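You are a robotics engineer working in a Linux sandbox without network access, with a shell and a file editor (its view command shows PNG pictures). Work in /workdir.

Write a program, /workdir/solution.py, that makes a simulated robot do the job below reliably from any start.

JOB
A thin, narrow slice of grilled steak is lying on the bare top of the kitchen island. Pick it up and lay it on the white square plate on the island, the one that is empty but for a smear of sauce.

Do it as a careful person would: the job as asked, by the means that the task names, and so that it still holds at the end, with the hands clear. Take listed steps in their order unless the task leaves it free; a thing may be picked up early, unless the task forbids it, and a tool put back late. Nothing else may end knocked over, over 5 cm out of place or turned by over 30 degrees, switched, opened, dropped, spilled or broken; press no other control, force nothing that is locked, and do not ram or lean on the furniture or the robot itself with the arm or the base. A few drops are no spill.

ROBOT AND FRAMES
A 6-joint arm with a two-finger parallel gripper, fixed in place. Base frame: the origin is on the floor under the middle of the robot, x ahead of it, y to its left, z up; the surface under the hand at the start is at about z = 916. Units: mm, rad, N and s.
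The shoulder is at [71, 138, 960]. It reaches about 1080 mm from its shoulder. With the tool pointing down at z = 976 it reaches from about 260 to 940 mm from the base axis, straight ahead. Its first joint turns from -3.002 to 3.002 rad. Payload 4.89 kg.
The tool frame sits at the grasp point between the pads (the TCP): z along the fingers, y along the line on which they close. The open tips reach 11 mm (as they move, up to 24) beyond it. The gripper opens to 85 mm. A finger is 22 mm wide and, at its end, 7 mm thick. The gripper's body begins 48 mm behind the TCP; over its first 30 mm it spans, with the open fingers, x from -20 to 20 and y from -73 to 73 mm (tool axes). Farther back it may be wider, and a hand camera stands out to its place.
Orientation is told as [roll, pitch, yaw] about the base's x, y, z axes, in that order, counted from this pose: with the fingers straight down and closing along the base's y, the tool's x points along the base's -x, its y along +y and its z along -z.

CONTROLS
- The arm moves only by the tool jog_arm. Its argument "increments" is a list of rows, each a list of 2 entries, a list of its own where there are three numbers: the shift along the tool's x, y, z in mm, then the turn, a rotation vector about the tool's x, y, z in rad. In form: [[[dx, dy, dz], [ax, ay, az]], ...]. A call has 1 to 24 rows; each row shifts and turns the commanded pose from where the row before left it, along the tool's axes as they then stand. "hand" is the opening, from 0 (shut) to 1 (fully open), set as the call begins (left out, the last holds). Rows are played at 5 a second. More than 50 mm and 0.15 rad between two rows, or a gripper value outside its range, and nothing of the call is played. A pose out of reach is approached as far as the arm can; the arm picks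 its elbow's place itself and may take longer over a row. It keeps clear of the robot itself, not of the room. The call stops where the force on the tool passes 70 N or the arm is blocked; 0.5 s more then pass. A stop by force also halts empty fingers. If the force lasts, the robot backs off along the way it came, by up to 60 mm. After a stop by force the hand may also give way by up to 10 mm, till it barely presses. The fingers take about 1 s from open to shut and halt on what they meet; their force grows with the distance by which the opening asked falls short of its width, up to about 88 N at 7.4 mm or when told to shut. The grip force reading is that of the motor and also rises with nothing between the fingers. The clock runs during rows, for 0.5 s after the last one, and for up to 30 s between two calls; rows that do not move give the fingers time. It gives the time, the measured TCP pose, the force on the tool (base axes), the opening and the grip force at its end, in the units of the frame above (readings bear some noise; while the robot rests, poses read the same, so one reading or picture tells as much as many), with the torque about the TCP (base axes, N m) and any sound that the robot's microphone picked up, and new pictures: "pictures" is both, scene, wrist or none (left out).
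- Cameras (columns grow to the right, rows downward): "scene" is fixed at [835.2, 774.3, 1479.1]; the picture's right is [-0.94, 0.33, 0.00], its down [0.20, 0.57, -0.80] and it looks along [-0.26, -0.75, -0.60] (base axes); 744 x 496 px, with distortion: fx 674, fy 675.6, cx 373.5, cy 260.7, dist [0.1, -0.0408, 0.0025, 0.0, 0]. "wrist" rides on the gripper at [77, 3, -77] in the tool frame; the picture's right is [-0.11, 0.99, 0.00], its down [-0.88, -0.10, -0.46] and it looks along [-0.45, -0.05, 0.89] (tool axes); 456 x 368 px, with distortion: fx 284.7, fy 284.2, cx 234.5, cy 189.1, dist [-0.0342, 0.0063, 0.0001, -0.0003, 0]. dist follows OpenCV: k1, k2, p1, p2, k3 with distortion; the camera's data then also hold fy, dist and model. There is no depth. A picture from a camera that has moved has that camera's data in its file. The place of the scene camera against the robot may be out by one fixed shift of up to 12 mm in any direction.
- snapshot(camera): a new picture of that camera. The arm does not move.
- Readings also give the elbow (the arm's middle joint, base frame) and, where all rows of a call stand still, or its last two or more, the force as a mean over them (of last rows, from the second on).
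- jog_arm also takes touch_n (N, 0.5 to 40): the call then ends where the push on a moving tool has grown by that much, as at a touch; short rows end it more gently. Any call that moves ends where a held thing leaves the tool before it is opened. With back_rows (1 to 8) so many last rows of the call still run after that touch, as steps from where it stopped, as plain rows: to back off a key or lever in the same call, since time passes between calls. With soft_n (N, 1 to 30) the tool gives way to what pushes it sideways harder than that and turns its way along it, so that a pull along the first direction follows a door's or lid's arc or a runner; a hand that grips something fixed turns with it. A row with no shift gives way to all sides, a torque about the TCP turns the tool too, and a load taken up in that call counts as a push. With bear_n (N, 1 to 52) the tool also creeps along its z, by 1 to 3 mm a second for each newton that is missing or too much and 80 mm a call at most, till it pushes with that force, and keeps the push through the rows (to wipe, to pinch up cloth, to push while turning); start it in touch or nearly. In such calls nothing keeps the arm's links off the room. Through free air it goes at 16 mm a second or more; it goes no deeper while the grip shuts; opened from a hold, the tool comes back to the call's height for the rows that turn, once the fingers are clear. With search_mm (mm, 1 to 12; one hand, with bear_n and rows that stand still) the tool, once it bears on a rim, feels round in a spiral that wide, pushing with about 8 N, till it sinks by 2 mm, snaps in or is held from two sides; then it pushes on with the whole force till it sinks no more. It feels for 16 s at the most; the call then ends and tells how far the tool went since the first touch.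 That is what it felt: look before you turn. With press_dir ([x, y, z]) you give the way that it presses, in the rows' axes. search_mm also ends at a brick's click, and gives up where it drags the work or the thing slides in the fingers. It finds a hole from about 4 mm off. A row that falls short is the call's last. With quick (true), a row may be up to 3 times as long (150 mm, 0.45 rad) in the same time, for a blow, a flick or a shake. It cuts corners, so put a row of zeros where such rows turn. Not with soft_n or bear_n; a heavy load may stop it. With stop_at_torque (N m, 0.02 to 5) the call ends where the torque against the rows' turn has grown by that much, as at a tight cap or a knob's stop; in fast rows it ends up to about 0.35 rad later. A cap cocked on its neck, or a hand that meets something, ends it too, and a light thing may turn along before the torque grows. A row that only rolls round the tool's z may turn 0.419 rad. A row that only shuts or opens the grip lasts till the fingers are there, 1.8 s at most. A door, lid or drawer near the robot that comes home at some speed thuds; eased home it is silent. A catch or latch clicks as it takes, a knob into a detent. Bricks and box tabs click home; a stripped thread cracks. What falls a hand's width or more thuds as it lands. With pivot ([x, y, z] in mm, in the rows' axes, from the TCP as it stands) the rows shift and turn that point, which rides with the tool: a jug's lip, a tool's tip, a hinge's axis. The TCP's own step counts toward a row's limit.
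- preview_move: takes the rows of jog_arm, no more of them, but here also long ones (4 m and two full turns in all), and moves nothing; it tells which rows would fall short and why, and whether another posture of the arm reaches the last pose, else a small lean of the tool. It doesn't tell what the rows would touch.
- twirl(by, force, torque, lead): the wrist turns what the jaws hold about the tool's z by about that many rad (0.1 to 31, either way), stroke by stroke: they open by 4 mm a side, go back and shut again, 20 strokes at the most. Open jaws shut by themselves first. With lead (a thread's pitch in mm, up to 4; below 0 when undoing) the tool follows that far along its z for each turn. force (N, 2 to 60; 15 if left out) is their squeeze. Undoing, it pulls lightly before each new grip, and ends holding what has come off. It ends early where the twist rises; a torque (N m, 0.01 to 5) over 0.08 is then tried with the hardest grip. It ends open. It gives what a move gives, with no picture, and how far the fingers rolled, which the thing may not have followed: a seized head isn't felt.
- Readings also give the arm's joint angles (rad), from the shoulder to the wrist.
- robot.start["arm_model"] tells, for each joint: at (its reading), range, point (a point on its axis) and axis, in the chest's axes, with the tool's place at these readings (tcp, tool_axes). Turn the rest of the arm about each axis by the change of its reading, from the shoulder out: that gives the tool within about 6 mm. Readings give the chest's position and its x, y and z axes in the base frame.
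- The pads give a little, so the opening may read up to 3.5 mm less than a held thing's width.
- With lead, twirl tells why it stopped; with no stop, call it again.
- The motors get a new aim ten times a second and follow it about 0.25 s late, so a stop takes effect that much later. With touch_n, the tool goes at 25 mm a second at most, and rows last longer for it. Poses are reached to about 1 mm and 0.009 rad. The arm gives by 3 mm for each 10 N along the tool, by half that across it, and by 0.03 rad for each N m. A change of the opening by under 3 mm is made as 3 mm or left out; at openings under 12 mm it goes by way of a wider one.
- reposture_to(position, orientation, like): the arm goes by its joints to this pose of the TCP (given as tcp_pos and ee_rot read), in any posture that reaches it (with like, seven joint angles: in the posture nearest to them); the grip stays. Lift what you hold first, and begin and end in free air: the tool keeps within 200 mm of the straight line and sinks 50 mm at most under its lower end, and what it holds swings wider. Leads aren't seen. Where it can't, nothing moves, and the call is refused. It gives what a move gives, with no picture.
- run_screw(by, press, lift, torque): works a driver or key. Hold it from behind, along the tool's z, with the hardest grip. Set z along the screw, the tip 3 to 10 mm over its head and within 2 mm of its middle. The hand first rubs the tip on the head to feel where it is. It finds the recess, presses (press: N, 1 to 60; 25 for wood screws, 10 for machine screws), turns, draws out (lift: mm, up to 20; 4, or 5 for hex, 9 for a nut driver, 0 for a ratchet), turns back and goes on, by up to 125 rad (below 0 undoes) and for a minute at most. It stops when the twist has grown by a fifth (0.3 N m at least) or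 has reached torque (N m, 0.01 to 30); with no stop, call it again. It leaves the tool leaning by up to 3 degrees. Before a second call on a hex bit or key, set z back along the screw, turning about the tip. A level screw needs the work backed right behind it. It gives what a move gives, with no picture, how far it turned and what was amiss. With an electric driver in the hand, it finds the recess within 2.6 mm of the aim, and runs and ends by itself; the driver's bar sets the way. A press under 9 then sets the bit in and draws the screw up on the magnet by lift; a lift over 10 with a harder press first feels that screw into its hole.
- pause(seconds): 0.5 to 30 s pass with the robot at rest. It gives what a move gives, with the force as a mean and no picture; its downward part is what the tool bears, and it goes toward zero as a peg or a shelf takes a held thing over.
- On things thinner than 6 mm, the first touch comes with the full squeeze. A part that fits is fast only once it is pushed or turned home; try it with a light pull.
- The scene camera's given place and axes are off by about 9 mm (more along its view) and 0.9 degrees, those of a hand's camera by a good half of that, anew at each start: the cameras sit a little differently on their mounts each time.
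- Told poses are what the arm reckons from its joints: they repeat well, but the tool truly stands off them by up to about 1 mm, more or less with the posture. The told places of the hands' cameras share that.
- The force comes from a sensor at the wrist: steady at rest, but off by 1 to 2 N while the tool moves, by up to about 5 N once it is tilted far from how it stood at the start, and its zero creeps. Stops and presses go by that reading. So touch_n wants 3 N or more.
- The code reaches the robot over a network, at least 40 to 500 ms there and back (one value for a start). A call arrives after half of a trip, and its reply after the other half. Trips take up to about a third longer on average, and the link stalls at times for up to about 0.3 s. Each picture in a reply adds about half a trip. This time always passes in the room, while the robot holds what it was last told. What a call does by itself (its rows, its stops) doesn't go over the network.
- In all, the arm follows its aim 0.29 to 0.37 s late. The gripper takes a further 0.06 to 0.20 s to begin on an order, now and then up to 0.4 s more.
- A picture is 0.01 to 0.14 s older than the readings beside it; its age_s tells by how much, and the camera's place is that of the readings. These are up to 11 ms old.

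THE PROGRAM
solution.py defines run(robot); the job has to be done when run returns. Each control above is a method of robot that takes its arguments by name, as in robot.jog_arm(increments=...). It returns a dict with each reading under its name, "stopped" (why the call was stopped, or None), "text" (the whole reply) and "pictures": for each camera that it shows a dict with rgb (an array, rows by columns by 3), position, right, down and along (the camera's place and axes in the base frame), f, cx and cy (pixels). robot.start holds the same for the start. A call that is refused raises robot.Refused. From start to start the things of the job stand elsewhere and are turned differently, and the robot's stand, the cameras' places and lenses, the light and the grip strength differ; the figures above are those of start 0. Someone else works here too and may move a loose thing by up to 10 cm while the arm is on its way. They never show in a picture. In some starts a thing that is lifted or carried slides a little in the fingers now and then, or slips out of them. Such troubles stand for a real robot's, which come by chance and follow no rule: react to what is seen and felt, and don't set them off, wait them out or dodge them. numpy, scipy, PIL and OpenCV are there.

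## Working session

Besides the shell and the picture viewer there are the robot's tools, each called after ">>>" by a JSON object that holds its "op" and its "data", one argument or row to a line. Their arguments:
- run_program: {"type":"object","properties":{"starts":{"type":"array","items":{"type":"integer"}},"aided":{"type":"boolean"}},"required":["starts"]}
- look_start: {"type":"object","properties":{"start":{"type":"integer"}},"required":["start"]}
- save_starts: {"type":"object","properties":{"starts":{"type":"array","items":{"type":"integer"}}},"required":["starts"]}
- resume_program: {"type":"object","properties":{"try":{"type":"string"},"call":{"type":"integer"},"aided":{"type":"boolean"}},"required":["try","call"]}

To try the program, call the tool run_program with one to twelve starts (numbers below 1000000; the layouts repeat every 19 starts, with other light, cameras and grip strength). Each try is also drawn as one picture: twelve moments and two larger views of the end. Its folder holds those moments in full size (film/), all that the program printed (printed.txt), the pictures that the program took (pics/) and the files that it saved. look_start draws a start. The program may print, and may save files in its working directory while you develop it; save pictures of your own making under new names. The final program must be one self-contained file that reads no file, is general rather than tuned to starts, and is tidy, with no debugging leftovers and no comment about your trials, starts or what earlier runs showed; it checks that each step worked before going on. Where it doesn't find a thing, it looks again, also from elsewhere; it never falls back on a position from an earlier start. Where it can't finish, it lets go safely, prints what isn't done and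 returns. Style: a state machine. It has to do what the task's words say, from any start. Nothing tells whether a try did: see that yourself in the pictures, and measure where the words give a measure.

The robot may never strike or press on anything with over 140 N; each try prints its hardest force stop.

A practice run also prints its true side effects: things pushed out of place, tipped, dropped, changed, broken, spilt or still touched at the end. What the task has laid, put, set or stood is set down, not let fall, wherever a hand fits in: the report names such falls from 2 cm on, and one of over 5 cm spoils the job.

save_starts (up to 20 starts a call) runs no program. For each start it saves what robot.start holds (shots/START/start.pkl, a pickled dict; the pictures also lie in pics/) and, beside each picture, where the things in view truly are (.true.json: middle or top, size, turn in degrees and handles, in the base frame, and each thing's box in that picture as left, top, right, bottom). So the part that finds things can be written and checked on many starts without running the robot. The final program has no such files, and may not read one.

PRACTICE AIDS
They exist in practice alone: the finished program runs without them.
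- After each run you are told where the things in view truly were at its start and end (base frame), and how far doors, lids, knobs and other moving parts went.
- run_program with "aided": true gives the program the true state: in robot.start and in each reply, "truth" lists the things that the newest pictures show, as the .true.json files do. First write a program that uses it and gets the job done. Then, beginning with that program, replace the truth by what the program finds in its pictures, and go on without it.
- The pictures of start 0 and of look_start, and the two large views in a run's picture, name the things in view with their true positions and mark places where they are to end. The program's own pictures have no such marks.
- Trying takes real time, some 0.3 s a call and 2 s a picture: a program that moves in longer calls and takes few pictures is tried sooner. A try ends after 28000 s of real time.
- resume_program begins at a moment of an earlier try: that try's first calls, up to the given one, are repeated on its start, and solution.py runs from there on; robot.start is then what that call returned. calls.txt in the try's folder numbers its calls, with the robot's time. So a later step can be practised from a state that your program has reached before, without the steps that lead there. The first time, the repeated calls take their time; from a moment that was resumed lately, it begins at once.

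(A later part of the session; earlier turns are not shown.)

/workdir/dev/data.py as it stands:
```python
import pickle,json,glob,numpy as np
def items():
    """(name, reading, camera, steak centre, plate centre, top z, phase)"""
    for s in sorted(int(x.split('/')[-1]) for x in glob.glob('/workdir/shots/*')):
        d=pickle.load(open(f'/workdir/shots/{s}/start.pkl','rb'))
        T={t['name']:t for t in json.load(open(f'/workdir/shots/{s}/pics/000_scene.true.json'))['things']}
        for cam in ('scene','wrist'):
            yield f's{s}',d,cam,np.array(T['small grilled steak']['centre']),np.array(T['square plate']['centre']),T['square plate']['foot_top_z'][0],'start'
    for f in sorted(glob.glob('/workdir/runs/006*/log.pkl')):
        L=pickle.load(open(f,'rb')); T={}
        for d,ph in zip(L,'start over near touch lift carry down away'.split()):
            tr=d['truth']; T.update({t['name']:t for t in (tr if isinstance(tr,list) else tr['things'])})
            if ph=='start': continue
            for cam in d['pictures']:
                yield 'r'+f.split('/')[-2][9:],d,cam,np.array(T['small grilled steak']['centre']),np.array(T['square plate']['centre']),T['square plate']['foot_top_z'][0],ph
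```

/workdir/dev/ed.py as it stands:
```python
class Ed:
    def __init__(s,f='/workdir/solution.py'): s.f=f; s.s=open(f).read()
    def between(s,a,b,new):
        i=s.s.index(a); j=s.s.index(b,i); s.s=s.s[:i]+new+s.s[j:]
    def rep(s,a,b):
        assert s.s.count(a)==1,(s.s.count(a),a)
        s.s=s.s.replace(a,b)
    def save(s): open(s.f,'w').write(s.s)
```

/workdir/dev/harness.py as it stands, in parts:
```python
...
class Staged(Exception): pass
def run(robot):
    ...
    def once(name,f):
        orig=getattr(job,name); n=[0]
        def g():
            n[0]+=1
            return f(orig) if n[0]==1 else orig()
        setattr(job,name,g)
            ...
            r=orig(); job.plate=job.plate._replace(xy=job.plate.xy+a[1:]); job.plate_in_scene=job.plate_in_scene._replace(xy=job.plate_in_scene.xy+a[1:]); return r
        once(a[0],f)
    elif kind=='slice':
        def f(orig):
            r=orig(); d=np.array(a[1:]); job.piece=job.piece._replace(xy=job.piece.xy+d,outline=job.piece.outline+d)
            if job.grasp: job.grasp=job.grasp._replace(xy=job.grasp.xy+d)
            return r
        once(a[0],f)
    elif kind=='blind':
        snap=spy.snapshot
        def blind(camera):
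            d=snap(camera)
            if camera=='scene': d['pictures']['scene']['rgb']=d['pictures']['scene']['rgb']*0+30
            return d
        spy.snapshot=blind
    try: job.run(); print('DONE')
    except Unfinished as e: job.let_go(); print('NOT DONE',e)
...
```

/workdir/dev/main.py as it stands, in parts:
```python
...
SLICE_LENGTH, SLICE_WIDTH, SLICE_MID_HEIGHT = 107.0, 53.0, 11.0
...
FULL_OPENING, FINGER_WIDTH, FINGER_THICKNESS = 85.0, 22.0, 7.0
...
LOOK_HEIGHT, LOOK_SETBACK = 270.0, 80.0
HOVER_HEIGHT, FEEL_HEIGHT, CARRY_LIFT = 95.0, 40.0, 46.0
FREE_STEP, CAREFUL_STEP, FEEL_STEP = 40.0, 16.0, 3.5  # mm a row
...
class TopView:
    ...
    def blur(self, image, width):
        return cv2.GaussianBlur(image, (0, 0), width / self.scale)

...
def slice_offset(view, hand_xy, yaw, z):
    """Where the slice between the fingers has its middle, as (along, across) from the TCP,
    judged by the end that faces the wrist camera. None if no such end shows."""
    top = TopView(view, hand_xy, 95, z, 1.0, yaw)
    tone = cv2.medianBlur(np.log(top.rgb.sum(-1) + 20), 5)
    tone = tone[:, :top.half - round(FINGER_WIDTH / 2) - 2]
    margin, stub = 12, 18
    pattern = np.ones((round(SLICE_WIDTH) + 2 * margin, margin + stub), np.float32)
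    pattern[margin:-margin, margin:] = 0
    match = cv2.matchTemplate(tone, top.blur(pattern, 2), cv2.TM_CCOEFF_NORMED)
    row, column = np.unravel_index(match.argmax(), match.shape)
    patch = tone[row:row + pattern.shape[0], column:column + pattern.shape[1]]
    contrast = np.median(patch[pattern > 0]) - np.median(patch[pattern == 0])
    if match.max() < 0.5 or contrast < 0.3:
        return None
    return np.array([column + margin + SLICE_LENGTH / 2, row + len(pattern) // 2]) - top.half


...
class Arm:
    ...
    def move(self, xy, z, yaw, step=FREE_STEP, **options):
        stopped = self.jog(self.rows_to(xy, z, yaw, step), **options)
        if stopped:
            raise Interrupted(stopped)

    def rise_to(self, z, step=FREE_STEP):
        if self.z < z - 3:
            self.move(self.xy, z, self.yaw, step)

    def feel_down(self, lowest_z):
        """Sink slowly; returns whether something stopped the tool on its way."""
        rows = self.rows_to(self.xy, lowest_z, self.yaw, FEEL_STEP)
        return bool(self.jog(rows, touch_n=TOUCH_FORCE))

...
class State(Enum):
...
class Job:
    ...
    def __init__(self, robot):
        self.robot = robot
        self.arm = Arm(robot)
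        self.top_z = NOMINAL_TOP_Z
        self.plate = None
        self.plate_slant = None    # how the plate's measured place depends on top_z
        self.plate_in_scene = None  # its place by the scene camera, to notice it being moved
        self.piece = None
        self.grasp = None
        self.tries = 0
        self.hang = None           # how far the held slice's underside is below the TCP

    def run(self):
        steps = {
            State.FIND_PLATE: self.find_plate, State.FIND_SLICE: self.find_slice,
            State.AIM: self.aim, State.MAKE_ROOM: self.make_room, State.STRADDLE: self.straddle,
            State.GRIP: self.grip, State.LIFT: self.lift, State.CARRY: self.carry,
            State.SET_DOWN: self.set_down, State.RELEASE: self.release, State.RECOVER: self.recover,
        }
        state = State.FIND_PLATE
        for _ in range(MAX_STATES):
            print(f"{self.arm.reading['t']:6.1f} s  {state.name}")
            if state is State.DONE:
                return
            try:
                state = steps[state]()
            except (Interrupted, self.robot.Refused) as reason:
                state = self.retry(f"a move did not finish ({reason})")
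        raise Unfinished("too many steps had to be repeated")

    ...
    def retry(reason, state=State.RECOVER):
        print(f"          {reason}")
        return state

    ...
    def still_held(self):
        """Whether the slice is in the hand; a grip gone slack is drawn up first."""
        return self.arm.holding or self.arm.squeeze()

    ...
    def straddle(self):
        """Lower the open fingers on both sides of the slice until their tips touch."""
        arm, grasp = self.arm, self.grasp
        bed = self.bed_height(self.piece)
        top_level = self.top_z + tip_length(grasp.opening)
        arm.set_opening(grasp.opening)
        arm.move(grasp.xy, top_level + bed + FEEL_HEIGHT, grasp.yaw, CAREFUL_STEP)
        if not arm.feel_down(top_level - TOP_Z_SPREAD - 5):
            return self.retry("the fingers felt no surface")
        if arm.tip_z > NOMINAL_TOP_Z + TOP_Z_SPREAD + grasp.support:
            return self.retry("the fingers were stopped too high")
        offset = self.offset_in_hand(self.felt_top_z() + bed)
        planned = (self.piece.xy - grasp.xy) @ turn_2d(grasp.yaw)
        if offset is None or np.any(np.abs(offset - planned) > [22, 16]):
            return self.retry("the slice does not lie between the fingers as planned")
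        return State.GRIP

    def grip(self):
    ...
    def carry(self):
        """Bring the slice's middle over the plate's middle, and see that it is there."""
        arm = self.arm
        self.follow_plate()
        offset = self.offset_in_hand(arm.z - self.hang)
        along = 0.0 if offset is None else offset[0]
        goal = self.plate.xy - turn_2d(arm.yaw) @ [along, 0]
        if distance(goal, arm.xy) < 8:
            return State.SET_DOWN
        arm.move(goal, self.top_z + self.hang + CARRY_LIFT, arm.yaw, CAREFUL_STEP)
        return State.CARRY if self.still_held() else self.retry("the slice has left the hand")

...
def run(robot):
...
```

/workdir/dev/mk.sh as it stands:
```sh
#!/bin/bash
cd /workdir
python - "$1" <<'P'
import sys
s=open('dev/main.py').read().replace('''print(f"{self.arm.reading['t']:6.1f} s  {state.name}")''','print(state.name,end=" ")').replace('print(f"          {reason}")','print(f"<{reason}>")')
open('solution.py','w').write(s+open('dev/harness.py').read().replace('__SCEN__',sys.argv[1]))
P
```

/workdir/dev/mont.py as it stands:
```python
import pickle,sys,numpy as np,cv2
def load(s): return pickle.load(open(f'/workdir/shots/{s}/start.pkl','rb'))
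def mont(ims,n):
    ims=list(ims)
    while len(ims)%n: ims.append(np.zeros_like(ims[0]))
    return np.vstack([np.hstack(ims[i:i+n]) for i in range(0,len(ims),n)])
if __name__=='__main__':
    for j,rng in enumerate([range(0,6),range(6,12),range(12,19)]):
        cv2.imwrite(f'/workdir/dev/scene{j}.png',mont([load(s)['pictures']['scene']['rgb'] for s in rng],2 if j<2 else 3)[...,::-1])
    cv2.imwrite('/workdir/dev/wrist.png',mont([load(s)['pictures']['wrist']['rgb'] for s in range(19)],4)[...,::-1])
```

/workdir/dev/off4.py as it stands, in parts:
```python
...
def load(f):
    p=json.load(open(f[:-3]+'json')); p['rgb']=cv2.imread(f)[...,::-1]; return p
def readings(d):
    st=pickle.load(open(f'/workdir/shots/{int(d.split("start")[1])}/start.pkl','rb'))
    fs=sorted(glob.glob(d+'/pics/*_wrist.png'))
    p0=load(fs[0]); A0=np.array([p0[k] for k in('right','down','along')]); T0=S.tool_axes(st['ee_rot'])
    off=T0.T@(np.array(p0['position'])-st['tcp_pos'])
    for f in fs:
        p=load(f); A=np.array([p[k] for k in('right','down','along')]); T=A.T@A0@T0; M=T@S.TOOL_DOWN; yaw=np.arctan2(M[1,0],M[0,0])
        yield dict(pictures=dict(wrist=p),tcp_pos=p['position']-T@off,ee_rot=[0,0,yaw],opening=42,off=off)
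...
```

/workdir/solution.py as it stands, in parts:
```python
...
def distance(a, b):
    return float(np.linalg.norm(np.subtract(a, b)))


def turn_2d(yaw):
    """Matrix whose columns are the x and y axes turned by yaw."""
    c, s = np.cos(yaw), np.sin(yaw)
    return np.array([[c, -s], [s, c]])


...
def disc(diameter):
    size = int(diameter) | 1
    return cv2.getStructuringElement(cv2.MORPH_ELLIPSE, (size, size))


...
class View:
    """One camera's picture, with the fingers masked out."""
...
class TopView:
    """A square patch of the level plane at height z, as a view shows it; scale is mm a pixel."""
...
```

View /workdir/dev/m.png

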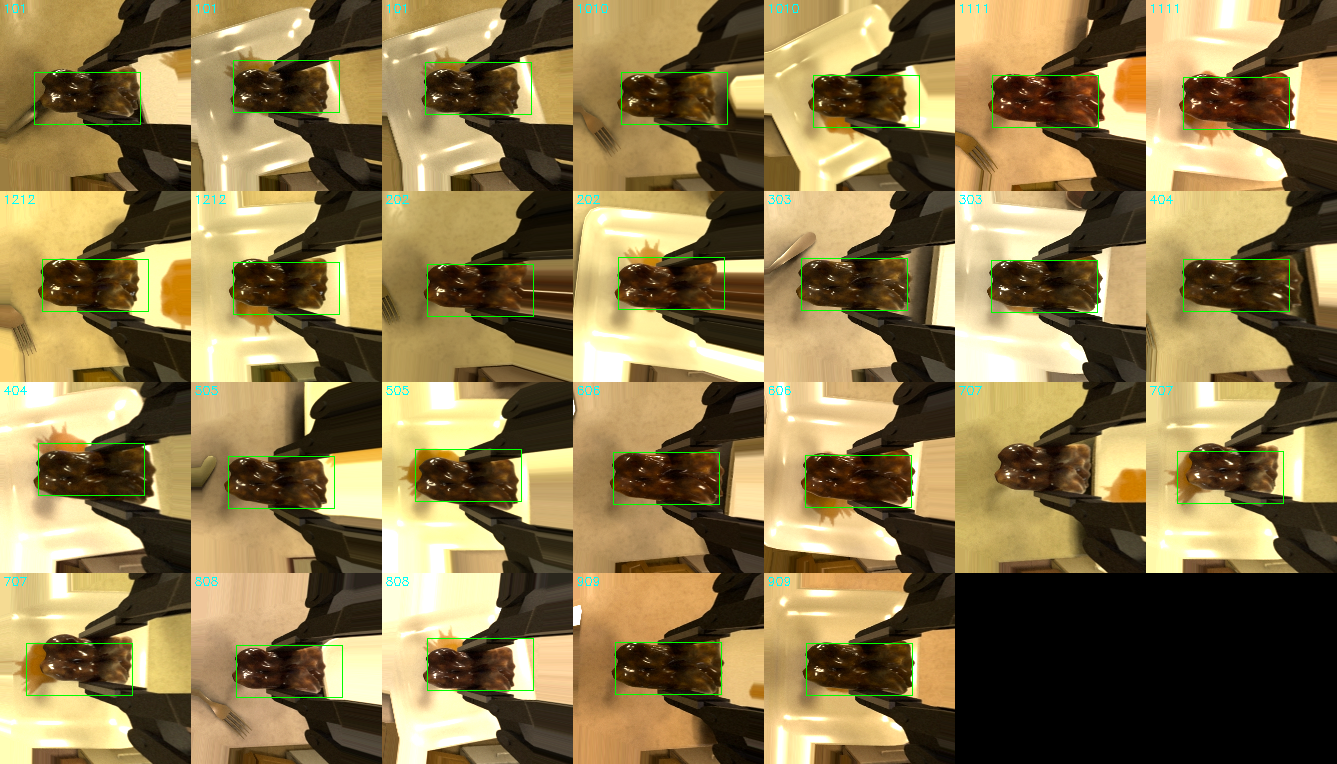

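```bash
cd /workdir && cat > dev/off5.py <<'E'
import sys,pickle,glob,numpy as np,cv2
sys.path.insert(0,'/workdir');sys.path.insert(0,'/workdir/dev')
import solution as S
from data import items
from off4 import readings
def steak(d,name='small grilled steak'):
    tr=d.get('truth') or []; tr=tr if isinstance(tr,list) else tr['things']
    for t in tr:
        if t['name']==name: return t
D=[]
def crop(r,z):
    t=S.TopView(S.View(r,'wrist'),np.array(r['tcp_pos'][:2]),95,z,1.,r['ee_rot'][2]); return t.rgb
def add(name,r,c,p,top):
    xy=np.array(r['tcp_pos'][:2]); yaw=r['ee_rot'][2]
    true=(c[:2]-xy)@S.turn_2d(yaw); held=r['opening']<55
    ph='straddle' if not held else 'overplate' if S.distance(xy,p[:2])<40 else 'lifted'
    if abs(true[0])>28 or abs(true[1])>15 or (held and r['tcp_pos'][2]-c[2]>35): ph='off'
    D.append((name,ph,true,crop(r,r['tcp_pos'][2]-13.5 if held else c[2]+1)))
for f in sorted(glob.glob('runs/009*/log.pkl')+glob.glob('runs/01*/log.pkl')):
    rd={}; L=pickle.load(open(f,'rb')); P=steak(L[0][1],'square plate'); top=P['foot_top_z'][0]
    for i,(w,d) in enumerate(L[:135]):
        rd.update(d); t=steak(d)
        if w=='wrist' and t and (rd['opening']<55 or rd['tcp_pos'][2]<top+45): add(f[5:8]+'_'+f[14:-8],dict(rd),np.array(t['centre']),P['centre'],top)
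for n,d,cam,c,p,zt,ph in items():
    if cam=='wrist' and ph in('touch','lift','carry'): add(n,d,c,p,zt)
for d in sorted(glob.glob('runs/008*')):
    for r,ph in zip(list(readings(d))[4:-2],['straddle','lifted','overplate','overplate']):
        D.append((d[14:],ph,np.array([np.nan]*2),crop(r,r['tcp_pos'][2]-(0 if ph=='straddle' else 13.5))))
pickle.dump(D,open('dev/crops.pkl','wb')); print(len(D))
E
python dev/off5.py; cat > dev/off6.py <<'E'
import sys,pickle,numpy as np,cv2
sys.path.insert(0,'/workdir');sys.path.insert(0,'/workdir/dev')
import solution as S
np.set_printoptions(precision=2,suppress=True,linewidth=200)
D=pickle.load(open('dev/crops.pkl','rb'))
def f(rgb,tn,op,w,margin,stub,rnd):
    tone={'sum':np.log(rgb.sum(-1)+20),'rg':np.log(rgb[...,:2].sum(-1)+12)}[tn]
    tone=cv2.morphologyEx(cv2.medianBlur(tone,3),cv2.MORPH_OPEN,S.disc(op)) if op else cv2.medianBlur(tone,5)
    tone=tone[:,:95-13]
    pattern=np.ones((w+2*margin,margin+stub),np.float32); pattern[margin:-margin,margin:]=0
    if rnd: pattern=cv2.morphologyEx(pattern,cv2.MORPH_CLOSE,S.disc(rnd))
    match=cv2.matchTemplate(tone,cv2.GaussianBlur(pattern,(0,0),2),cv2.TM_CCOEFF_NORMED)
    row,column=np.unravel_index(match.argmax(),match.shape)
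    patch=tone[row:row+pattern.shape[0],column:column+pattern.shape[1]]
    return np.array([column+margin+53.5-95,row+len(pattern)//2-95,match.max(),np.median(patch[pattern>0])-np.median(patch[pattern==0])])
if __name__=='__main__':
  for cfg in [('sum',0,53,12,18,0),('sum',0,47,12,18,0),('sum',11,53,12,18,0),('sum',11,47,12,18,0),('rg',11,47,12,18,0),('rg',11,47,12,18,25),('rg',15,47,10,22,25),('sum',15,47,10,22,25),('rg',11,45,8,18,25),('rg',11,45,8,22,31)]:
    G=[d for d in D if d[1]!='off']
    R=np.array([f(d[3],*cfg) for d in G]); T=np.array([d[2] for d in G]); e=R[:,:2]-T
    print(cfg,'match',np.percentile(R[:,2],[0,2,10,50]),'con',np.percentile(R[:,3],[0,2,10,50]),'along',np.nanpercentile(e[:,0],[0,10,50,90,100]).round(),'across',np.nanpercentile(e[:,1],[0,10,50,90,100]).round(),[r[0] for r,d in zip(R.tolist(),G) if d[0] in('707','101')])
    print('     off',[(d[2].round().tolist(),f(d[3],*cfg).round(2).tolist()) for d in D if d[1]=='off'][:4])
E
python dev/off6.py
```

```text
134
('sum', 0, 53, 12, 18, 0) match [0.62 0.65 0.74 0.82] con [0.07 0.5  0.67 0.86] along [-12. -10.  -4.   1.  11.] across [-13.  -4.   3.   7.  11.] [-2.5, -7.5, 0.5, 1.5, 0.5, -19.5, -10.5, -15.5]
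     off [([38.0, 78.0], [22.5, 57.0, 0.74, 0.66]), ([33.0, -4.0], [22.5, -11.0, 0.85, 0.96]), ([32.0, -1.0], [-1.5, 16.0, 0.71, 0.07])]
('sum', 0, 47, 12, 18, 0) match [0.66 0.73 0.81 0.86] con [0.52 0.61 0.74 0.92] along [-12.  -9.  -4.   2.  18.] across [-11.  -4.   1.   5.   9.] [-1.5, -6.5, 1.5, 1.5, 0.5, 2.5, -9.5, -15.5]
     off [([38.0, 78.0], [22.5, 60.0, 0.77, 0.79]), ([33.0, -4.0], [22.5, -11.0, 0.85, 0.97]), ([32.0, -1.0], [22.5, -1.0, 0.73, 0.83])]
('sum', 11, 53, 12, 18, 0) match [0.61 0.71 0.76 0.83] con [0.54 0.59 0.75 0.95] along [-12.  -9.  -4.   2.  17.] across [-13.  -5.   3.   7.  11.] [-1.5, -4.5, 0.5, 1.5, 0.5, 1.5, -7.5, -16.5]
     off [([38.0, 78.0], [22.5, 57.0, 0.73, 0.65]), ([33.0, -4.0], [21.5, -11.0, 0.85, 1.06]), ([32.0, -1.0], [-0.5, 16.0, 0.7, 0.07])]
('sum', 11, 47, 12, 18, 0) match [0.68 0.78 0.83 0.88] con [0.59 0.66 0.8  0.99] along [-11.  -9.  -4.   2.  17.] across [-11.  -4.   1.   5.   9.] [-1.5, 0.5, 1.5, 1.5, 0.5, 2.5, -3.5, -16.5]
     off [([38.0, 78.0], [22.5, 60.0, 0.76, 0.82]), ([33.0, -4.0], [21.5, -11.0, 0.85, 1.04]), ([32.0, -1.0], [22.5, 0.0, 0.75, 0.95])]
('rg', 11, 47, 12, 18, 0) match [0.68 0.78 0.83 0.87] con [0.44 0.64 0.74 0.92] along [-11.  -9.  -3.   2.  17.] across [-10.  -4.   1.   5.   9.] [-1.5, 1.5, 1.5, 1.5, 0.5, 2.5, 0.5, -16.5]
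     off [([38.0, 78.0], [22.5, 60.0, 0.77, 0.8]), ([33.0, -4.0], [20.5, -11.0, 0.84, 1.0]), ([32.0, -1.0], [22.5, 0.0, 0.75, 0.89])]
('rg', 11, 47, 12, 18, 25) match [0.71 0.8  0.86 0.9 ] con [0.43 0.65 0.76 0.95] along [-12. -10.  -4.   2.  13.] across [-10.  -5.   0.   4.   8.] [-2.5, 11.5, 1.5, 1.5, -0.5, 2.5, -0.5, -18.5]
     off [([38.0, 78.0], [22.5, 60.0, 0.8, 0.87]), ([33.0, -4.0], [20.5, -10.0, 0.87, 1.0]), ([32.0, -1.0], [22.5, 0.0, 0.81, 0.98])]
('rg', 15, 47, 10, 22, 25) match [0.74 0.8  0.85 0.9 ] con [0.56 0.64 0.8  0.99] along [-12.  -9.  -3.   3.  10.] across [-10.  -5.   0.   4.   8.] [-1.5, 3.5, 1.5, 1.5, -0.5, 2.5, 0.5, 2.5]
     off [([38.0, 78.0], [-1.5, 44.0, 0.71, 0.09]), ([33.0, -4.0], [18.5, -10.0, 0.83, 1.02]), ([32.0, -1.0], [-1.5, 11.0, 0.74, 0.07])]
('sum', 15, 47, 10, 22, 25) match [0.75 0.81 0.86 0.9 ] con [0.57 0.65 0.84 1.05] along [-12. -10.  -4.   2.  10.] across [-10.  -5.   0.   4.   8.] [-1.5, 2.5, 1.5, 1.5, -0.5, 2.5, -1.5, -18.5]
     off [([38.0, 78.0], [-1.5, 44.0, 0.72, 0.09]), ([33.0, -4.0], [18.5, -10.0, 0.84, 1.06]), ([32.0, -1.0], [-0.5, 11.0, 0.73, 0.08])]
('rg', 11, 45, 8, 18, 25) match [0.71 0.77 0.85 0.9 ] con [0.43 0.64 0.72 0.91] along [-12. -10.  -4.   2.  15.] across [-10.  -5.   0.   4.   8.] [-2.5, 15.5, 1.5, 1.5, -0.5, 1.5, 0.5, -18.5]
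     off [([38.0, 78.0], [22.5, 63.0, 0.78, 0.84]), ([33.0, -4.0], [19.5, -9.0, 0.84, 0.95]), ([32.0, -1.0], [22.5, 1.0, 0.81, 0.99])]
('rg', 11, 45, 8, 22, 31) match [0.7  0.78 0.84 0.91] con [0.44 0.64 0.75 0.97] along [-12. -10.  -4.   1.   9.] across [-11.  -6.  -0.   3.   8.] [-3.5, 5.5, 1.5, 1.5, -1.5, 1.5, 0.5, -20.5]
     off [([38.0, 78.0], [-2.5, 46.0, 0.76, 0.09]), ([33.0, -4.0], [18.5, -9.0, 0.82, 0.98]), ([32.0, -1.0], [-1.5, 9.0, 0.75, 0.08])]
```

```bash
cd /workdir && cat > dev/off7.py <<'E'
import sys,pickle,numpy as np,cv2
sys.path.insert(0,'/workdir');sys.path.insert(0,'/workdir/dev')
import solution as S
np.set_printoptions(precision=2,suppress=True,linewidth=200)
D=pickle.load(open('dev/crops.pkl','rb'))
def f(rgb,op,w,margin,stub,pw):
    tone=np.log(rgb[...,:2].sum(-1)+12)
    tone=cv2.morphologyEx(tone,cv2.MORPH_OPEN,S.disc(op))
    tone=tone[:,:95-13]
    pattern=np.ones((w+2*margin,margin+stub),np.float32); pattern[margin:-margin,margin:]=0
    pattern=cv2.GaussianBlur(pattern,(0,0),2)
    match=cv2.matchTemplate(tone,pattern,cv2.TM_CCOEFF_NORMED)
    con=cv2.matchTemplate(tone,pattern,cv2.TM_CCOEFF)/(pattern.var()*pattern.size)
    row,column=np.unravel_index((np.maximum(match,0)**pw*con).argmax(),match.shape)
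    return np.array([column+margin+53.5-95,row+len(pattern)//2-95,match[row,column],con[row,column]])
for cfg in [(13,48,12,18,0),(13,48,12,18,1),(13,48,12,18,3),(13,48,10,18,0),(13,48,10,18,2),(13,48,10,14,2),(13,48,10,14,0)]:
    G=[d for d in D if d[1]!='off']
    R=np.array([f(d[3],*cfg) for d in G]); T=np.array([d[2] for d in G]); e=R[:,:2]-T
    print(cfg,'match',np.percentile(R[:,2],[0,2,10,50]),'con',np.percentile(R[:,3],[0,2,10,50]),'along',np.nanpercentile(e[:,0],[0,10,50,90,100]).round(),'across',np.nanpercentile(e[:,1],[0,10,50,90,100]).round(),[r[0] for r,d in zip(R.tolist(),G) if d[0] in('707','101')])
    print('     off',[(d[2].round().tolist(),f(d[3],*cfg).round(2).tolist()) for d in D if d[1]=='off'][:4])
E
python dev/off7.py
```

```text
(13, 48, 12, 18, 0) match [0.6  0.66 0.69 0.84] con [0.77 0.8  0.89 1.06] along [-10.  -8.  -0.  12.  37.] across [-17.  -4.   0.   4.   9.] [-0.5, 19.5, 19.5, 5.5, 1.5, 21.5, 20.5, 20.5]
     off [([38.0, 78.0], [22.5, 60.0, 0.74, 0.98]), ([33.0, -4.0], [22.5, -11.0, 0.84, 1.02]), ([32.0, -1.0], [22.5, 0.0, 0.75, 0.87])]
(13, 48, 12, 18, 1) match [0.66 0.68 0.78 0.86] con [0.77 0.79 0.88 1.06] along [-10.  -8.  -2.   8.  18.] across [-15.  -4.   1.   4.   9.] [-0.5, 19.5, 2.5, 3.5, 0.5, 20.5, 19.5, 19.5]
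     off [([38.0, 78.0], [22.5, 60.0, 0.74, 0.98]), ([33.0, -4.0], [22.5, -11.0, 0.84, 1.02]), ([32.0, -1.0], [22.5, 0.0, 0.75, 0.87])]
(13, 48, 12, 18, 3) match [0.67 0.76 0.81 0.86] con [0.75 0.78 0.87 1.02] along [-11.  -8.  -3.   6.  17.] across [-12.  -4.   1.   5.   9.] [-1.5, 18.5, 2.5, 2.5, 0.5, 3.5, 1.5, 3.5]
     off [([38.0, 78.0], [22.5, 60.0, 0.74, 0.98]), ([33.0, -4.0], [21.5, -11.0, 0.85, 1.01]), ([32.0, -1.0], [22.5, 0.0, 0.75, 0.87])]
(13, 48, 10, 18, 0) match [0.61 0.66 0.69 0.84] con [0.75 0.79 0.88 1.05] along [-10.  -8.  -1.  11.  37.] across [-17.  -4.   0.   4.   8.] [-1.5, 19.5, 19.5, 4.5, 0.5, 20.5, 19.5, 19.5]
     off [([38.0, 78.0], [22.5, 62.0, 0.74, 1.0]), ([33.0, -4.0], [22.5, -11.0, 0.83, 0.99]), ([32.0, -1.0], [22.5, 0.0, 0.74, 0.88])]
(13, 48, 10, 18, 2) match [0.67 0.72 0.79 0.85] con [0.75 0.77 0.87 1.03] along [-11.  -9.  -3.   6.  17.] across [-13.  -4.   1.   5.   9.] [-1.5, 18.5, 1.5, 2.5, 0.5, 19.5, 19.5, 18.5]
     off [([38.0, 78.0], [22.5, 62.0, 0.74, 1.0]), ([33.0, -4.0], [21.5, -10.0, 0.83, 0.98]), ([32.0, -1.0], [22.5, 0.0, 0.74, 0.88])]
(13, 48, 10, 14, 2) match [0.64 0.68 0.76 0.84] con [0.7  0.76 0.84 0.98] along [-11.  -8.  -3.   7.  18.] across [-12.  -4.   1.   5.   9.] [-1.5, 17.5, 1.5, 1.5, 0.5, 20.5, 19.5, 19.5]
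     off [([38.0, 78.0], [26.5, 62.0, 0.85, 1.21]), ([33.0, -4.0], [22.5, -11.0, 0.85, 0.94]), ([32.0, -1.0], [26.5, 0.0, 0.8, 1.01])]
(13, 48, 10, 14, 0) match [0.59 0.61 0.64 0.83] con [0.75 0.76 0.86 1.02] along [-10.  -8.  -0.  15.  41.] across [-16.  -4.   0.   4.   9.] [-1.5, 19.5, 19.5, 18.5, 0.5, 21.5, 20.5, 20.5]
     off [([38.0, 78.0], [26.5, 62.0, 0.85, 1.21]), ([33.0, -4.0], [23.5, -11.0, 0.84, 0.95]), ([32.0, -1.0], [26.5, 0.0, 0.8, 1.01])]
```

```bash
cd /workdir && sed -i 's/(np.maximum(match,0)\*\*pw\*con).argmax()/(match*(con>pw)).argmax()/; s/^for cfg in .*/for cfg in [(13,48,12,18,.35),(15,48,12,18,.35),(15,48,10,18,.35),(15,48,10,22,.35),(15,45,10,20,.35),(15,48,12,22,.35)]:/' dev/off7.py && python dev/off7.py
```

```text
(13, 48, 12, 18, 0.35) match [0.67 0.77 0.82 0.87] con [0.41 0.75 0.85 1.01] along [-11.  -9.  -3.   2.  17.] across [-10.  -4.   1.   5.   9.] [-1.5, 18.5, 1.5, 1.5, 0.5, 2.5, -0.5, -18.5]
     off [([38.0, 78.0], [22.5, 60.0, 0.74, 0.98]), ([33.0, -4.0], [21.5, -10.0, 0.85, 1.01]), ([32.0, -1.0], [22.5, 0.0, 0.75, 0.87])]
(15, 48, 12, 18, 0.35) match [0.67 0.77 0.81 0.87] con [0.41 0.75 0.86 1.03] along [-11.  -9.  -3.   2.  17.] across [-10.  -4.   1.   5.   9.] [-0.5, 1.5, 1.5, 1.5, 0.5, 2.5, -0.5, -18.5]
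     off [([38.0, 78.0], [22.5, 60.0, 0.74, 0.98]), ([33.0, -4.0], [20.5, -10.0, 0.84, 1.0]), ([32.0, -1.0], [22.5, 0.0, 0.74, 0.87])]
(15, 48, 10, 18, 0.35) match [0.67 0.76 0.8  0.85] con [0.4  0.73 0.85 1.02] along [-11.  -9.  -3.   1.  17.] across [-10.  -4.   1.   5.   9.] [-0.5, 19.5, 1.5, 1.5, 0.5, 2.5, 0.5, -18.5]
     off [([38.0, 78.0], [22.5, 62.0, 0.73, 1.0]), ([33.0, -4.0], [21.5, -10.0, 0.83, 0.99]), ([32.0, -1.0], [22.5, 0.0, 0.73, 0.88])]
(15, 48, 10, 22, 0.35) match [0.7  0.77 0.81 0.86] con [0.63 0.78 0.9  1.06] along [-11.  -9.  -3.   2.  10.] across [-10.  -4.   1.   5.   9.] [-0.5, 18.5, 1.5, 1.5, 0.5, 2.5, 0.5, 1.5]
     off [([38.0, 78.0], [18.5, 62.0, 0.63, 0.83]), ([33.0, -4.0], [18.5, -10.0, 0.8, 0.98]), ([32.0, -1.0], [18.5, 1.0, 0.65, 0.75])]
(15, 45, 10, 20, 0.35) match [0.73 0.78 0.84 0.88] con [0.64 0.77 0.89 1.07] along [-11.  -9.  -3.   2.  16.] across [-10.  -5.   0.   3.   8.] [-0.5, 18.5, 1.5, 1.5, 0.5, 2.5, 0.5, 1.5]
     off [([38.0, 78.0], [20.5, 62.0, 0.68, 0.91]), ([33.0, -4.0], [20.5, -11.0, 0.81, 0.99]), ([32.0, -1.0], [20.5, 0.0, 0.71, 0.84])]
(15, 48, 12, 22, 0.35) match [0.71 0.78 0.82 0.87] con [0.64 0.8  0.91 1.07] along [-11.  -9.  -3.   3.  11.] across [-10.  -4.   1.   5.   9.] [-0.5, 2.5, 1.5, 1.5, 0.5, 2.5, 0.5, 1.5]
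     off [([38.0, 78.0], [18.5, 60.0, 0.65, 0.81]), ([33.0, -4.0], [18.5, -10.0, 0.81, 0.99]), ([32.0, -1.0], [18.5, 1.0, 0.66, 0.74])]
```

```bash
cd /workdir && PYTHONPATH=dev python - <<'E'
from ed import Ed
e=Ed()
e.between("    tone = cv2.medianBlur(np.log(top.rgb.sum(-1) + 20), 5)","    return np.array([column + margin",'''    tone = cv2.morphologyEx(top.tone, cv2.MORPH_OPEN, disc(15))  # drops glints
    tone = tone[:, :top.half - round(FINGER_WIDTH / 2) - 2]
    margin, stub = 12, 20
    pattern = np.ones((round(0.9 * SLICE_WIDTH) + 2 * margin, margin + stub), np.float32)
    pattern[margin:-margin, margin:] = 0
    pattern = top.blur(pattern, 2)
    contrast = cv2.matchTemplate(tone, pattern, cv2.TM_CCOEFF) / (pattern.var() * pattern.size)
    match = cv2.matchTemplate(tone, pattern, cv2.TM_CCOEFF_NORMED) * (contrast > 0.35)
    if match.max() < 0.5:
        return None
    row, column = np.unravel_index(match.argmax(), match.shape)
''')
e.rep("> [22, 16])","> [19, 16])")
e.rep('''as planned")
        return State.GRIP''','''as planned")
        self.off_middle = offset[0]
        return State.GRIP''')
e.between("        along = 0.0 if offset is None","        return State.CARRY if self.still_held() else self.retry(\"the slice has left",'''        if offset is not None:
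            self.off_middle = (self.off_middle + offset[0]) / 2
        goal = self.plate.xy - turn_2d(arm.yaw) @ [self.off_middle, 0]
        if distance(goal, arm.xy) < 8:
            return State.SET_DOWN
        # A slice that is held off its middle droops, and has to pass higher over the rim.
        droop = MAX_DROOP if offset is None else min(offset[0] ** 2 / 15, MAX_DROOP)
        arm.rise_to(self.top_z + self.hang + CARRY_LIFT + droop, CAREFUL_STEP / 2)
        arm.move(goal, arm.z, arm.yaw, CAREFUL_STEP)
''')
e.rep("HOVER_HEIGHT, FEEL_HEIGHT, CARRY_LIFT = 95.0, 40.0, 46.0","HOVER_HEIGHT, FEEL_HEIGHT = 95.0, 40.0\nCARRY_LIFT, MAX_DROOP = 46.0, 30.0")
e.between("        self.plate_slant = None ","    def run(self):",'''        self.plate_slant = None     # how the plate's measured place depends on top_z
        self.plate_in_scene = None  # its place by the scene camera, to notice it being moved
        self.piece = None
        self.grasp = None
        self.tries = 0
        self.hang = None            # how far the held slice's underside is below the TCP
        self.off_middle = None      # how far its middle is ahead of the TCP

''')
e.save()
E
cp solution.py dev/main.py
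sed -i 's/^for cfg in .*/for cfg in [(15,48,12,20,.35)]:/' dev/off7.py; python dev/off7.py
cat >> dev/harness.py <<'E'
E
python - <<'E'
s=open('/workdir/dev/harness.py').read()
s=s.replace("    elif kind=='blind':","""    elif kind=='offmid':
        def f(orig):
            arm.move(arm.xy,arm.z+4,arm.yaw); arm.move(arm.xy-turn_2d(arm.yaw)@[a[0],0],arm.z,arm.yaw,5); arm.feel_down(arm.z-12); return orig()
        once('grip',f)
    elif kind=='blind':""")
open('/workdir/dev/harness.py','w').write(s)
E
bash dev/mk.sh "{3:('put',-145,-20,88), 7:('offmid',22), 12:('offmid',-25), 17:('offmid',36), 5:('offmid',-38), 2:('slice','aim',-28,0)}"; python -c "import solution"
```

```text
(15, 48, 12, 20, 0.35) match [0.69 0.78 0.82 0.87] con [0.43 0.77 0.88 1.04] along [-11.  -9.  -3.   2.  11.] across [-10.  -4.   1.   5.   9.] [-0.5, 2.5, 1.5, 1.5, 0.5, 2.5, 0.5, -18.5]
     off [([38.0, 78.0], [20.5, 60.0, 0.69, 0.89]), ([33.0, -4.0], [20.5, -10.0, 0.83, 1.02]), ([32.0, -1.0], [20.5, 0.0, 0.7, 0.8])]
```

>>> {"op": "run_program", "data": {
  "starts": [3,7,12,17,5,2],
  "aided": true
}}

```text
start 3: the program ran to its end; ended at 223 s after 133 calls; force stops 0; side effects: none; picture: runs/012_start3/film.png
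truly, at the start (base frame, mm): small grilled steak middle [497.0, 355.0, 916.0]; square plate middle [736.0, 391.0, 919.0], turned -115.0 degrees; tongs middle [505.0, -187.0, 921.0], turned -49.0 degrees; fork middle [361.0, 26.0, 914.0], turned 62.0 degrees; leaf dish middle [748.0, 136.0, 922.0], turned -28.0 degrees; raw steak middle [800.0, -140.0, 921.0]; bottle cap middle [919.0, 186.0, 1108.0], turned -20.0 degrees; steel meat tray middle [861.0, -141.0, 913.0], turned -1.0 degrees
truly, at the end (base frame, mm): small grilled steak middle [732.0, 392.0, 922.0]; square plate middle [740.0, 389.0, 919.0], turned -114.0 degrees; bottle cap middle [919.0, 186.0, 1108.0], turned -20.0 degrees; fork middle [386.0, 367.0, 914.0], turned 53.0 degrees; leaf dish middle [748.0, 136.0, 922.0], turned -28.0 degrees; barbecue sauce bottle middle [919.0, 186.0, 1010.0], turned -20.0 degrees; cork stopper middle [969.0, 253.0, 921.0], turned -133.0 degrees
SCENARIO 3 put [-145, -20, 88]
FIND_PLATE FIND_SLICE AIM STRADDLE GRIP LIFT CARRY STAGED [604.0, 450.0, 916.0] [740.0, 389.0, 919.0] [386.0, 367.0, 914.0]
FIND_PLATE FIND_SLICE AIM MAKE_ROOM RELEASE FIND_PLATE FIND_SLICE AIM STRADDLE GRIP LIFT CARRY <a move did not finish (stopped in row 7: the held thing left the tool; the commanded pose is now the measured one)>
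RECOVER RELEASE FIND_PLATE FIND_SLICE AIM MAKE_ROOM RELEASE FIND_PLATE FIND_SLICE AIM MAKE_ROOM RELEASE FIND_PLATE FIND_SLICE AIM STRADDLE GRIP LIFT CARRY CARRY SET_DOWN RELEASE FIND_PLATE FIND_SLICE DONE DONE

start 7: the program ran to its end; ended at 441 s after 383 calls; force stops 0; side effects: none; picture: runs/012_start7/film.png
truly, at the start (base frame, mm): small grilled steak middle [511.0, 391.0, 918.0]; square plate middle [728.0, 417.0, 921.0], turned -175.0 degrees; tongs middle [585.0, -109.0, 923.0], turned 50.0 degrees; raw steak middle [819.0, -101.0, 923.0]; fork middle [407.0, 135.0, 915.0], turned 96.0 degrees; leaf dish middle [777.0, 81.0, 924.0], turned 63.0 degrees; steel meat tray middle [881.0, -102.0, 915.0], turned -1.0 degrees
truly, at the end (base frame, mm): small grilled steak middle [613.0, 407.0, 939.0]; square plate middle [728.0, 417.0, 921.0], turned -175.0 degrees; fork middle [399.0, 434.0, 915.0], turned 71.0 degrees; bottle cap middle [878.0, 265.0, 1110.0], turned -2.0 degrees; fork middle [407.0, 135.0, 915.0], turned 96.0 degrees; barbecue sauce bottle middle [878.0, 265.0, 1012.0], turned -2.0 degrees
e slice does not show under the hand>
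FIND_SLICE AIM <the slice does not show under the hand>
FIND_SLICE AIM <the slice does not show under the hand>
FIND_SLICE AIM <the slice does not show under the hand>
FIND_SLICE AIM <the slice does not show under the hand>
FIND_SLICE AIM <the slice does not show under the hand>
FIND_SLICE AIM <the slice does not show under the hand>
FIND_SLICE AIM <the slice does not show under the hand>
FIND_SLICE AIM <the slice does not show under the hand>
FIND_SLICE AIM <the slice does not show under the hand>
FIND_SLICE AIM <the slice does not show under the hand>
FIND_SLICE AIM <the slice does not show under the hand>
FIND_SLICE AIM <the slice does not show under the hand>
FIND_SLICE AIM <the slice does not show under the hand>
FIND_SLICE AIM <the slice does not show under the hand>
FIND_SLICE AIM <the slice does not show under the hand>
FIND_SLICE AIM <the slice does not show under the hand>
FIND_SLICE AIM <the slice does not show under the hand>
FIND_SLICE AIM <the slice does not show under the hand>
FIND_SLICE AIM <the slice does not show under the hand>
FIND_SLICE AIM <the slice does not show under the hand>
FIND_SLICE AIM <the slice does not show under the hand>
FIND_SLICE AIM <the slice does not show under the hand>
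FIND_SLICE AIM <the slice does not show under the hand>
FIND_SLICE AIM <the slice does not show under the hand>
FIND_SLICE AIM <the slice does not show under the hand>
FIND_SLICE AIM <the slice does not show under the hand>
FIND_SLICE AIM <the slice does not show under the hand>
FIND_SLICE AIM <the slice does not show under the hand>
FIND_SLICE AIM <the slice does not show under the hand>
FIND_SLICE AIM <the slice does not show under the hand>
FIND_SLICE AIM <the slice does not show under the hand>
FIND_SLICE AIM <the slice does not show under the hand>
FIND_SLICE AIM <the slice does not show under the hand>
FIND_SLICE AIM <the slice does not show under the hand>
FIND_SLICE AIM <the slice does not show under the hand>
FIND_SLICE AIM <the slice does not show under the hand>
FIND_SLICE AIM <the slice does not show under the hand>
FIND_SLICE AIM <the slice does not show under the hand>
FIND_SLICE AIM <the slice does not show under the hand>
FIND_SLICE AIM <the slice does not show under the hand>
FIND_SLICE AIM <the slice does not show under the hand>
FIND_SLICE AIM <the slice does not show under the hand>
FIND_SLICE AIM <the slice does not show under the hand>
FIND_SLICE NOT DONE too many steps had to be repeated

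start 12: the program ran to its end; ended at 52 s after 36 calls; force stops 0; side effects: none; picture: runs/012_start12/film.png
truly, at the start (base frame, mm): small grilled steak middle [507.0, 360.0, 915.0]; square plate middle [742.0, 396.0, 918.0], turned 99.0 degrees; fork middle [372.0, 327.0, 913.0], turned 65.0 degrees; fork middle [402.0, 102.0, 913.0], turned 94.0 degrees
truly, at the end (base frame, mm): small grilled steak middle [728.0, 394.0, 921.0]; square plate middle [742.0, 396.0, 918.0], turned 99.0 degrees; bottle cap middle [884.0, 224.0, 1107.0], turned -67.0 degrees; barbecue sauce bottle middle [884.0, 224.0, 1010.0], turned -67.0 degrees; fork middle [372.0, 327.0, 913.0], turned 65.0 degrees; leaf dish middle [793.0, 112.0, 921.0], turned -6.0 degrees; cork stopper middle [979.0, 257.0, 921.0], turned -133.0 degrees
SCENARIO 12 offmid [-25]
FIND_PLATE FIND_SLICE AIM STRADDLE GRIP LIFT CARRY CARRY SET_DOWN RELEASE FIND_PLATE FIND_SLICE DONE DONE

start 17: the program ran to its end; ended at 601 s after 487 calls; force stops 0; side effects: none; picture: runs/012_start17/film.png
truly, at the start (base frame, mm): small grilled steak middle [523.0, 339.0, 927.0]; square plate middle [733.0, 392.0, 930.0], turned -78.0 degrees; tongs middle [508.0, -179.0, 933.0], turned 18.0 degrees; fork middle [387.0, 0.0, 925.0], turned 86.0 degrees; leaf dish middle [771.0, 79.0, 933.0], turned -41.0 degrees; raw steak middle [840.0, -148.0, 933.0]
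truly, at the end (base frame, mm): small grilled steak middle [712.0, 385.0, 936.0]; square plate middle [733.0, 392.0, 930.0], turned -78.0 degrees; fork middle [392.0, 290.0, 925.0], turned 113.0 degrees; bottle cap middle [941.0, 130.0, 1119.0], turned 0.0 degrees
SCENARIO 17 offmid [36]
FIND_PLATE FIND_SLICE AIM STRADDLE GRIP LIFT CARRY <a move did not finish (stopped in row 14: the held thing left the tool; the commanded pose is now the measured one)>
RECOVER RELEASE FIND_PLATE FIND_SLICE AIM <the slice does not show under the hand>
FIND_SLICE AIM <the slice does not show under the hand>
FIND_SLICE AIM <the slice does not show under the hand>
FIND_SLICE AIM <the slice does not show under the hand>
FIND_SLICE AIM <the slice does not show under the hand>
FIND_SLICE AIM <the slice does not show under the hand>
FIND_SLICE AIM <the slice does not show under the hand>
FIND_SLICE AIM <the slice does not show under the hand>
FIND_SLICE AIM STRADDLE <the slice does not lie between the fingers as planned>
RECOVER RELEASE FIND_PLATE FIND_SLICE AIM <the slice does not show under the hand>
FIND_SLICE AIM STRADDLE GRIP LIFT CARRY CARRY SET_DOWN RELEASE FIND_PLATE FIND_SLICE <a second look from right above it>
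FIND_SLICE <a second look from right above it>
FIND_SLICE <a second look from right above it>
FIND_SLICE <a second look from right above it>
FIND_SLICE <a second look from right above it>
FIND_SLICE <a second look from right above it>
FIND_SLICE <a second look from right above it>
FIND_SLICE <a second look from right above it>
FIND_SLICE <a second look from right above it>
FIND_SLICE <a second look from right above it>
FIND_SLICE <a second look from right above it>
FIND_SLICE <a second look from right above it>
FIND_SLICE <a second look from right above it>
FIND_SLICE <a second look from right above it>
FIND_SLICE <a second look from right above it>
FIND_SLICE <a second look from right above it>
FIND_SLICE <a second look from right above it>
FIND_SLICE <a second look from right above it>
FIND_SLICE DONE DONE

start 5: the program ran to its end; ended at 59 s after 39 calls; force stops 0; side effects: none; picture: runs/012_start5/film.png
truly, at the start (base frame, mm): small grilled steak middle [468.0, 392.0, 927.0]; square plate middle [694.0, 423.0, 930.0], turned 90.0 degrees; fork middle [345.0, 386.0, 924.0], turned 79.0 degrees; fork middle [345.0, 158.0, 924.0], turned 84.0 degrees
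truly, at the end (base frame, mm): small grilled steak middle [665.0, 423.0, 933.0]; square plate middle [694.0, 423.0, 930.0], turned 90.0 degrees; bottle cap middle [868.0, 317.0, 1119.0], turned -53.0 degrees; barbecue sauce bottle middle [868.0, 317.0, 1021.0], turned -53.0 degrees; fork middle [345.0, 386.0, 924.0], turned 79.0 degrees; leaf dish middle [705.0, 108.0, 933.0], turned 14.0 degrees; cork stopper middle [947.0, 331.0, 932.0], turned -128.0 degrees
SCENARIO 5 offmid [-38]
FIND_PLATE FIND_SLICE AIM STRADDLE GRIP LIFT CARRY CARRY SET_DOWN RELEASE FIND_PLATE FIND_SLICE DONE DONE

start 2: the program ran to its end; ended at 86 s after 63 calls; force stops 0; side effects: none; picture: runs/012_start2/film.png
truly, at the start (base frame, mm): small grilled steak middle [518.0, 390.0, 916.0]; square plate middle [713.0, 341.0, 919.0], turned 90.0 degrees; fork middle [432.0, 399.0, 913.0], turned 83.0 degrees; fork middle [417.0, 110.0, 913.0], turned 113.0 degrees
truly, at the end (base frame, mm): small grilled steak middle [717.0, 336.0, 922.0]; square plate middle [713.0, 341.0, 919.0], turned 90.0 degrees; fork middle [432.0, 399.0, 913.0], turned 83.0 degrees; barbecue sauce bottle middle [916.0, 200.0, 1010.0], turned -45.0 degrees; leaf dish middle [809.0, 126.0, 922.0], turned 56.0 degrees; fork middle [417.0, 110.0, 913.0], turned 113.0 degrees; cork stopper middle [991.0, 293.0, 921.0], turned -133.0 degrees
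SCENARIO 2 slice ['aim', -28, 0]
FIND_PLATE FIND_SLICE AIM STRADDLE GRIP LIFT <the slice did not come along>
RECOVER RELEASE FIND_PLATE FIND_SLICE AIM STRADDLE GRIP LIFT CARRY CARRY SET_DOWN RELEASE FIND_PLATE FIND_SLICE DONE DONE
```

```bash
cd /workdir && cp dev/main.py solution.py; python - <<'E'
import sys,glob,cv2
sys.path.insert(0,'dev')
from mont import mont
ims=[]
for d,sel in (('012_start7',[4,5,6,7,8,9]),('012_start17',[4,5,6,7,8,9]),('012_start17',[29,30,31,32,33,34,35,36])):
    fs=sorted(glob.glob(f'runs/{d}/pics/*_wrist.png'))
    for k in sel:
        im=cv2.imread(fs[k]); cv2.putText(im,d[4:]+' '+fs[k].split('/')[-1][:3],(5,20),0,.6,(255,255,0),2); ims.append(im)
m=mont(ims,4); cv2.imwrite('dev/m.png',cv2.resize(m,None,fx=.82,fy=.82,interpolation=cv2.INTER_AREA))
E
head -45 runs/012_start7/calls_log.txt | tail -32 | cut -c1-150; head -3 runs/012_start7/printed.txt
```

```text
13 jog [498.7, 388.2, 967.7] 0.047 [-0.9, 0.3, 0.6] 85.3 0.0  
14 jog [499.0, 387.8, 921.4] 0.047 [-1.3, -0.7, 6.7] 79.6 3.1 stopped in row 17: the force on the tool changed by as much as was ask 
15 wrist None 0 None None None  [[511.0, 391.0, 918.0]]
16 jog [498.6, 387.7, 923.3] 0.047 [-0.8, 0.1, -0.3] 85.3 0.1  
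17 jog [476.7, 387.1, 923.2] 0.047 [0.5, 0.4, 0.6] 85.3 0.1  
18 jog [476.9, 387.0, 923.0] 0.047 [-0.9, 0.0, 7.8] 75.2 5.0 stopped in row 4: the force on the tool changed by as much as was aske 
19 jog [476.6, 386.9, 928.0] 0.047 [-0.6, 0.6, -0.6] 83.6 0.1  
20 jog [476.6, 386.8, 929.3] 0.047 [-1.0, 0.2, 2.5] 50.0 1.0  
21 jog [476.5, 387.1, 929.8] 0.047 [-1.5, 1.2, 3.3] 46.8 0.9  
22 jog [476.7, 386.5, 930.3] 0.047 [-0.3, 0.5, 5.3] 43.7 2.3  
23 jog [476.7, 386.7, 930.8] 0.047 [-1.9, -0.2, 6.8] 39.9 3.0  
24 jog [476.6, 386.8, 931.1] 0.049 [-2.0, -0.4, 7.2] 37.6 4.8  
25 jog [476.3, 386.7, 974.3] 0.047 [-0.4, 0.4, -1.2] 36.8 2.7  
26 scene None 0 None None None  [[509.0, 390.0, 939.0]]
27 wrist None 0 None None None  [[509.0, 390.0, 938.0]]
28 jog [476.4, 386.7, 1005.0] 0.047 [-0.9, 0.5, -0.7] 36.3 0.9  
29 jog [691.8, 411.0, 1003.5] 0.045 [-0.5, 0.5, 0.3] 35.9 0.0 stopped in row 15: the held thing left the tool; the commanded pose is 
30 jog [691.9, 411.1, 1003.3] 0.045 [-0.6, 0.5, 0.1] 69.3 0.1  
31 jog [691.9, 411.1, 1003.3] 0.045 [-0.6, 0.6, -0.1] 85.3 0.1  
32 jog [691.7, 411.2, 1179.0] 0.045 [-0.6, 0.2, -0.5] 85.3 0.2  
33 jog [638.4, 414.2, 1178.3] 0.0 [-0.4, 0.5, -0.1] 85.3 0.0  
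34 wrist None 0 None None None  [[613.0, 407.0, 939.0]]
35 scene None 0 None None None  [[613.0, 407.0, 939.0]]
36 jog [611.6, 411.3, 1178.5] 0.0 [-0.1, 0.7, -0.4] 85.3 0.1  
37 wrist None 0 None None None  [[613.0, 407.0, 939.0]]
38 scene None 0 None None None  [[613.0, 407.0, 939.0]]
39 jog [590.6, -512.7, 1180.5] 0.002 [-0.5, 0.5, -0.2] 85.3 0.0  
40 wrist None 0 None None None  [[613.0, 407.0, 939.0]]
41 jog [420.5, -300.2, 1176.2] 0.002 [-0.5, 0.3, -0.4] 85.3 0.1  
42 wrist None 0 None None None  [[613.0, 407.0, 939.0]]
43 scene None 0 None None None  [[613.0, 407.0, 939.0]]
44 jog [420.9, -50.2, 1178.7] 0.0 [-0.4, 0.5, -0.6] 85.3 0.1  
SCENARIO 7 offmid [22]
FIND_PLATE FIND_SLICE AIM STRADDLE GRIP LIFT CARRY <a move did not finish (stopped in row 15: the held thing left the tool; the commanded pose is now the measured one)>
RECOVER RELEASE FIND_PLATE FIND_SLICE <a second look from right above it>
```

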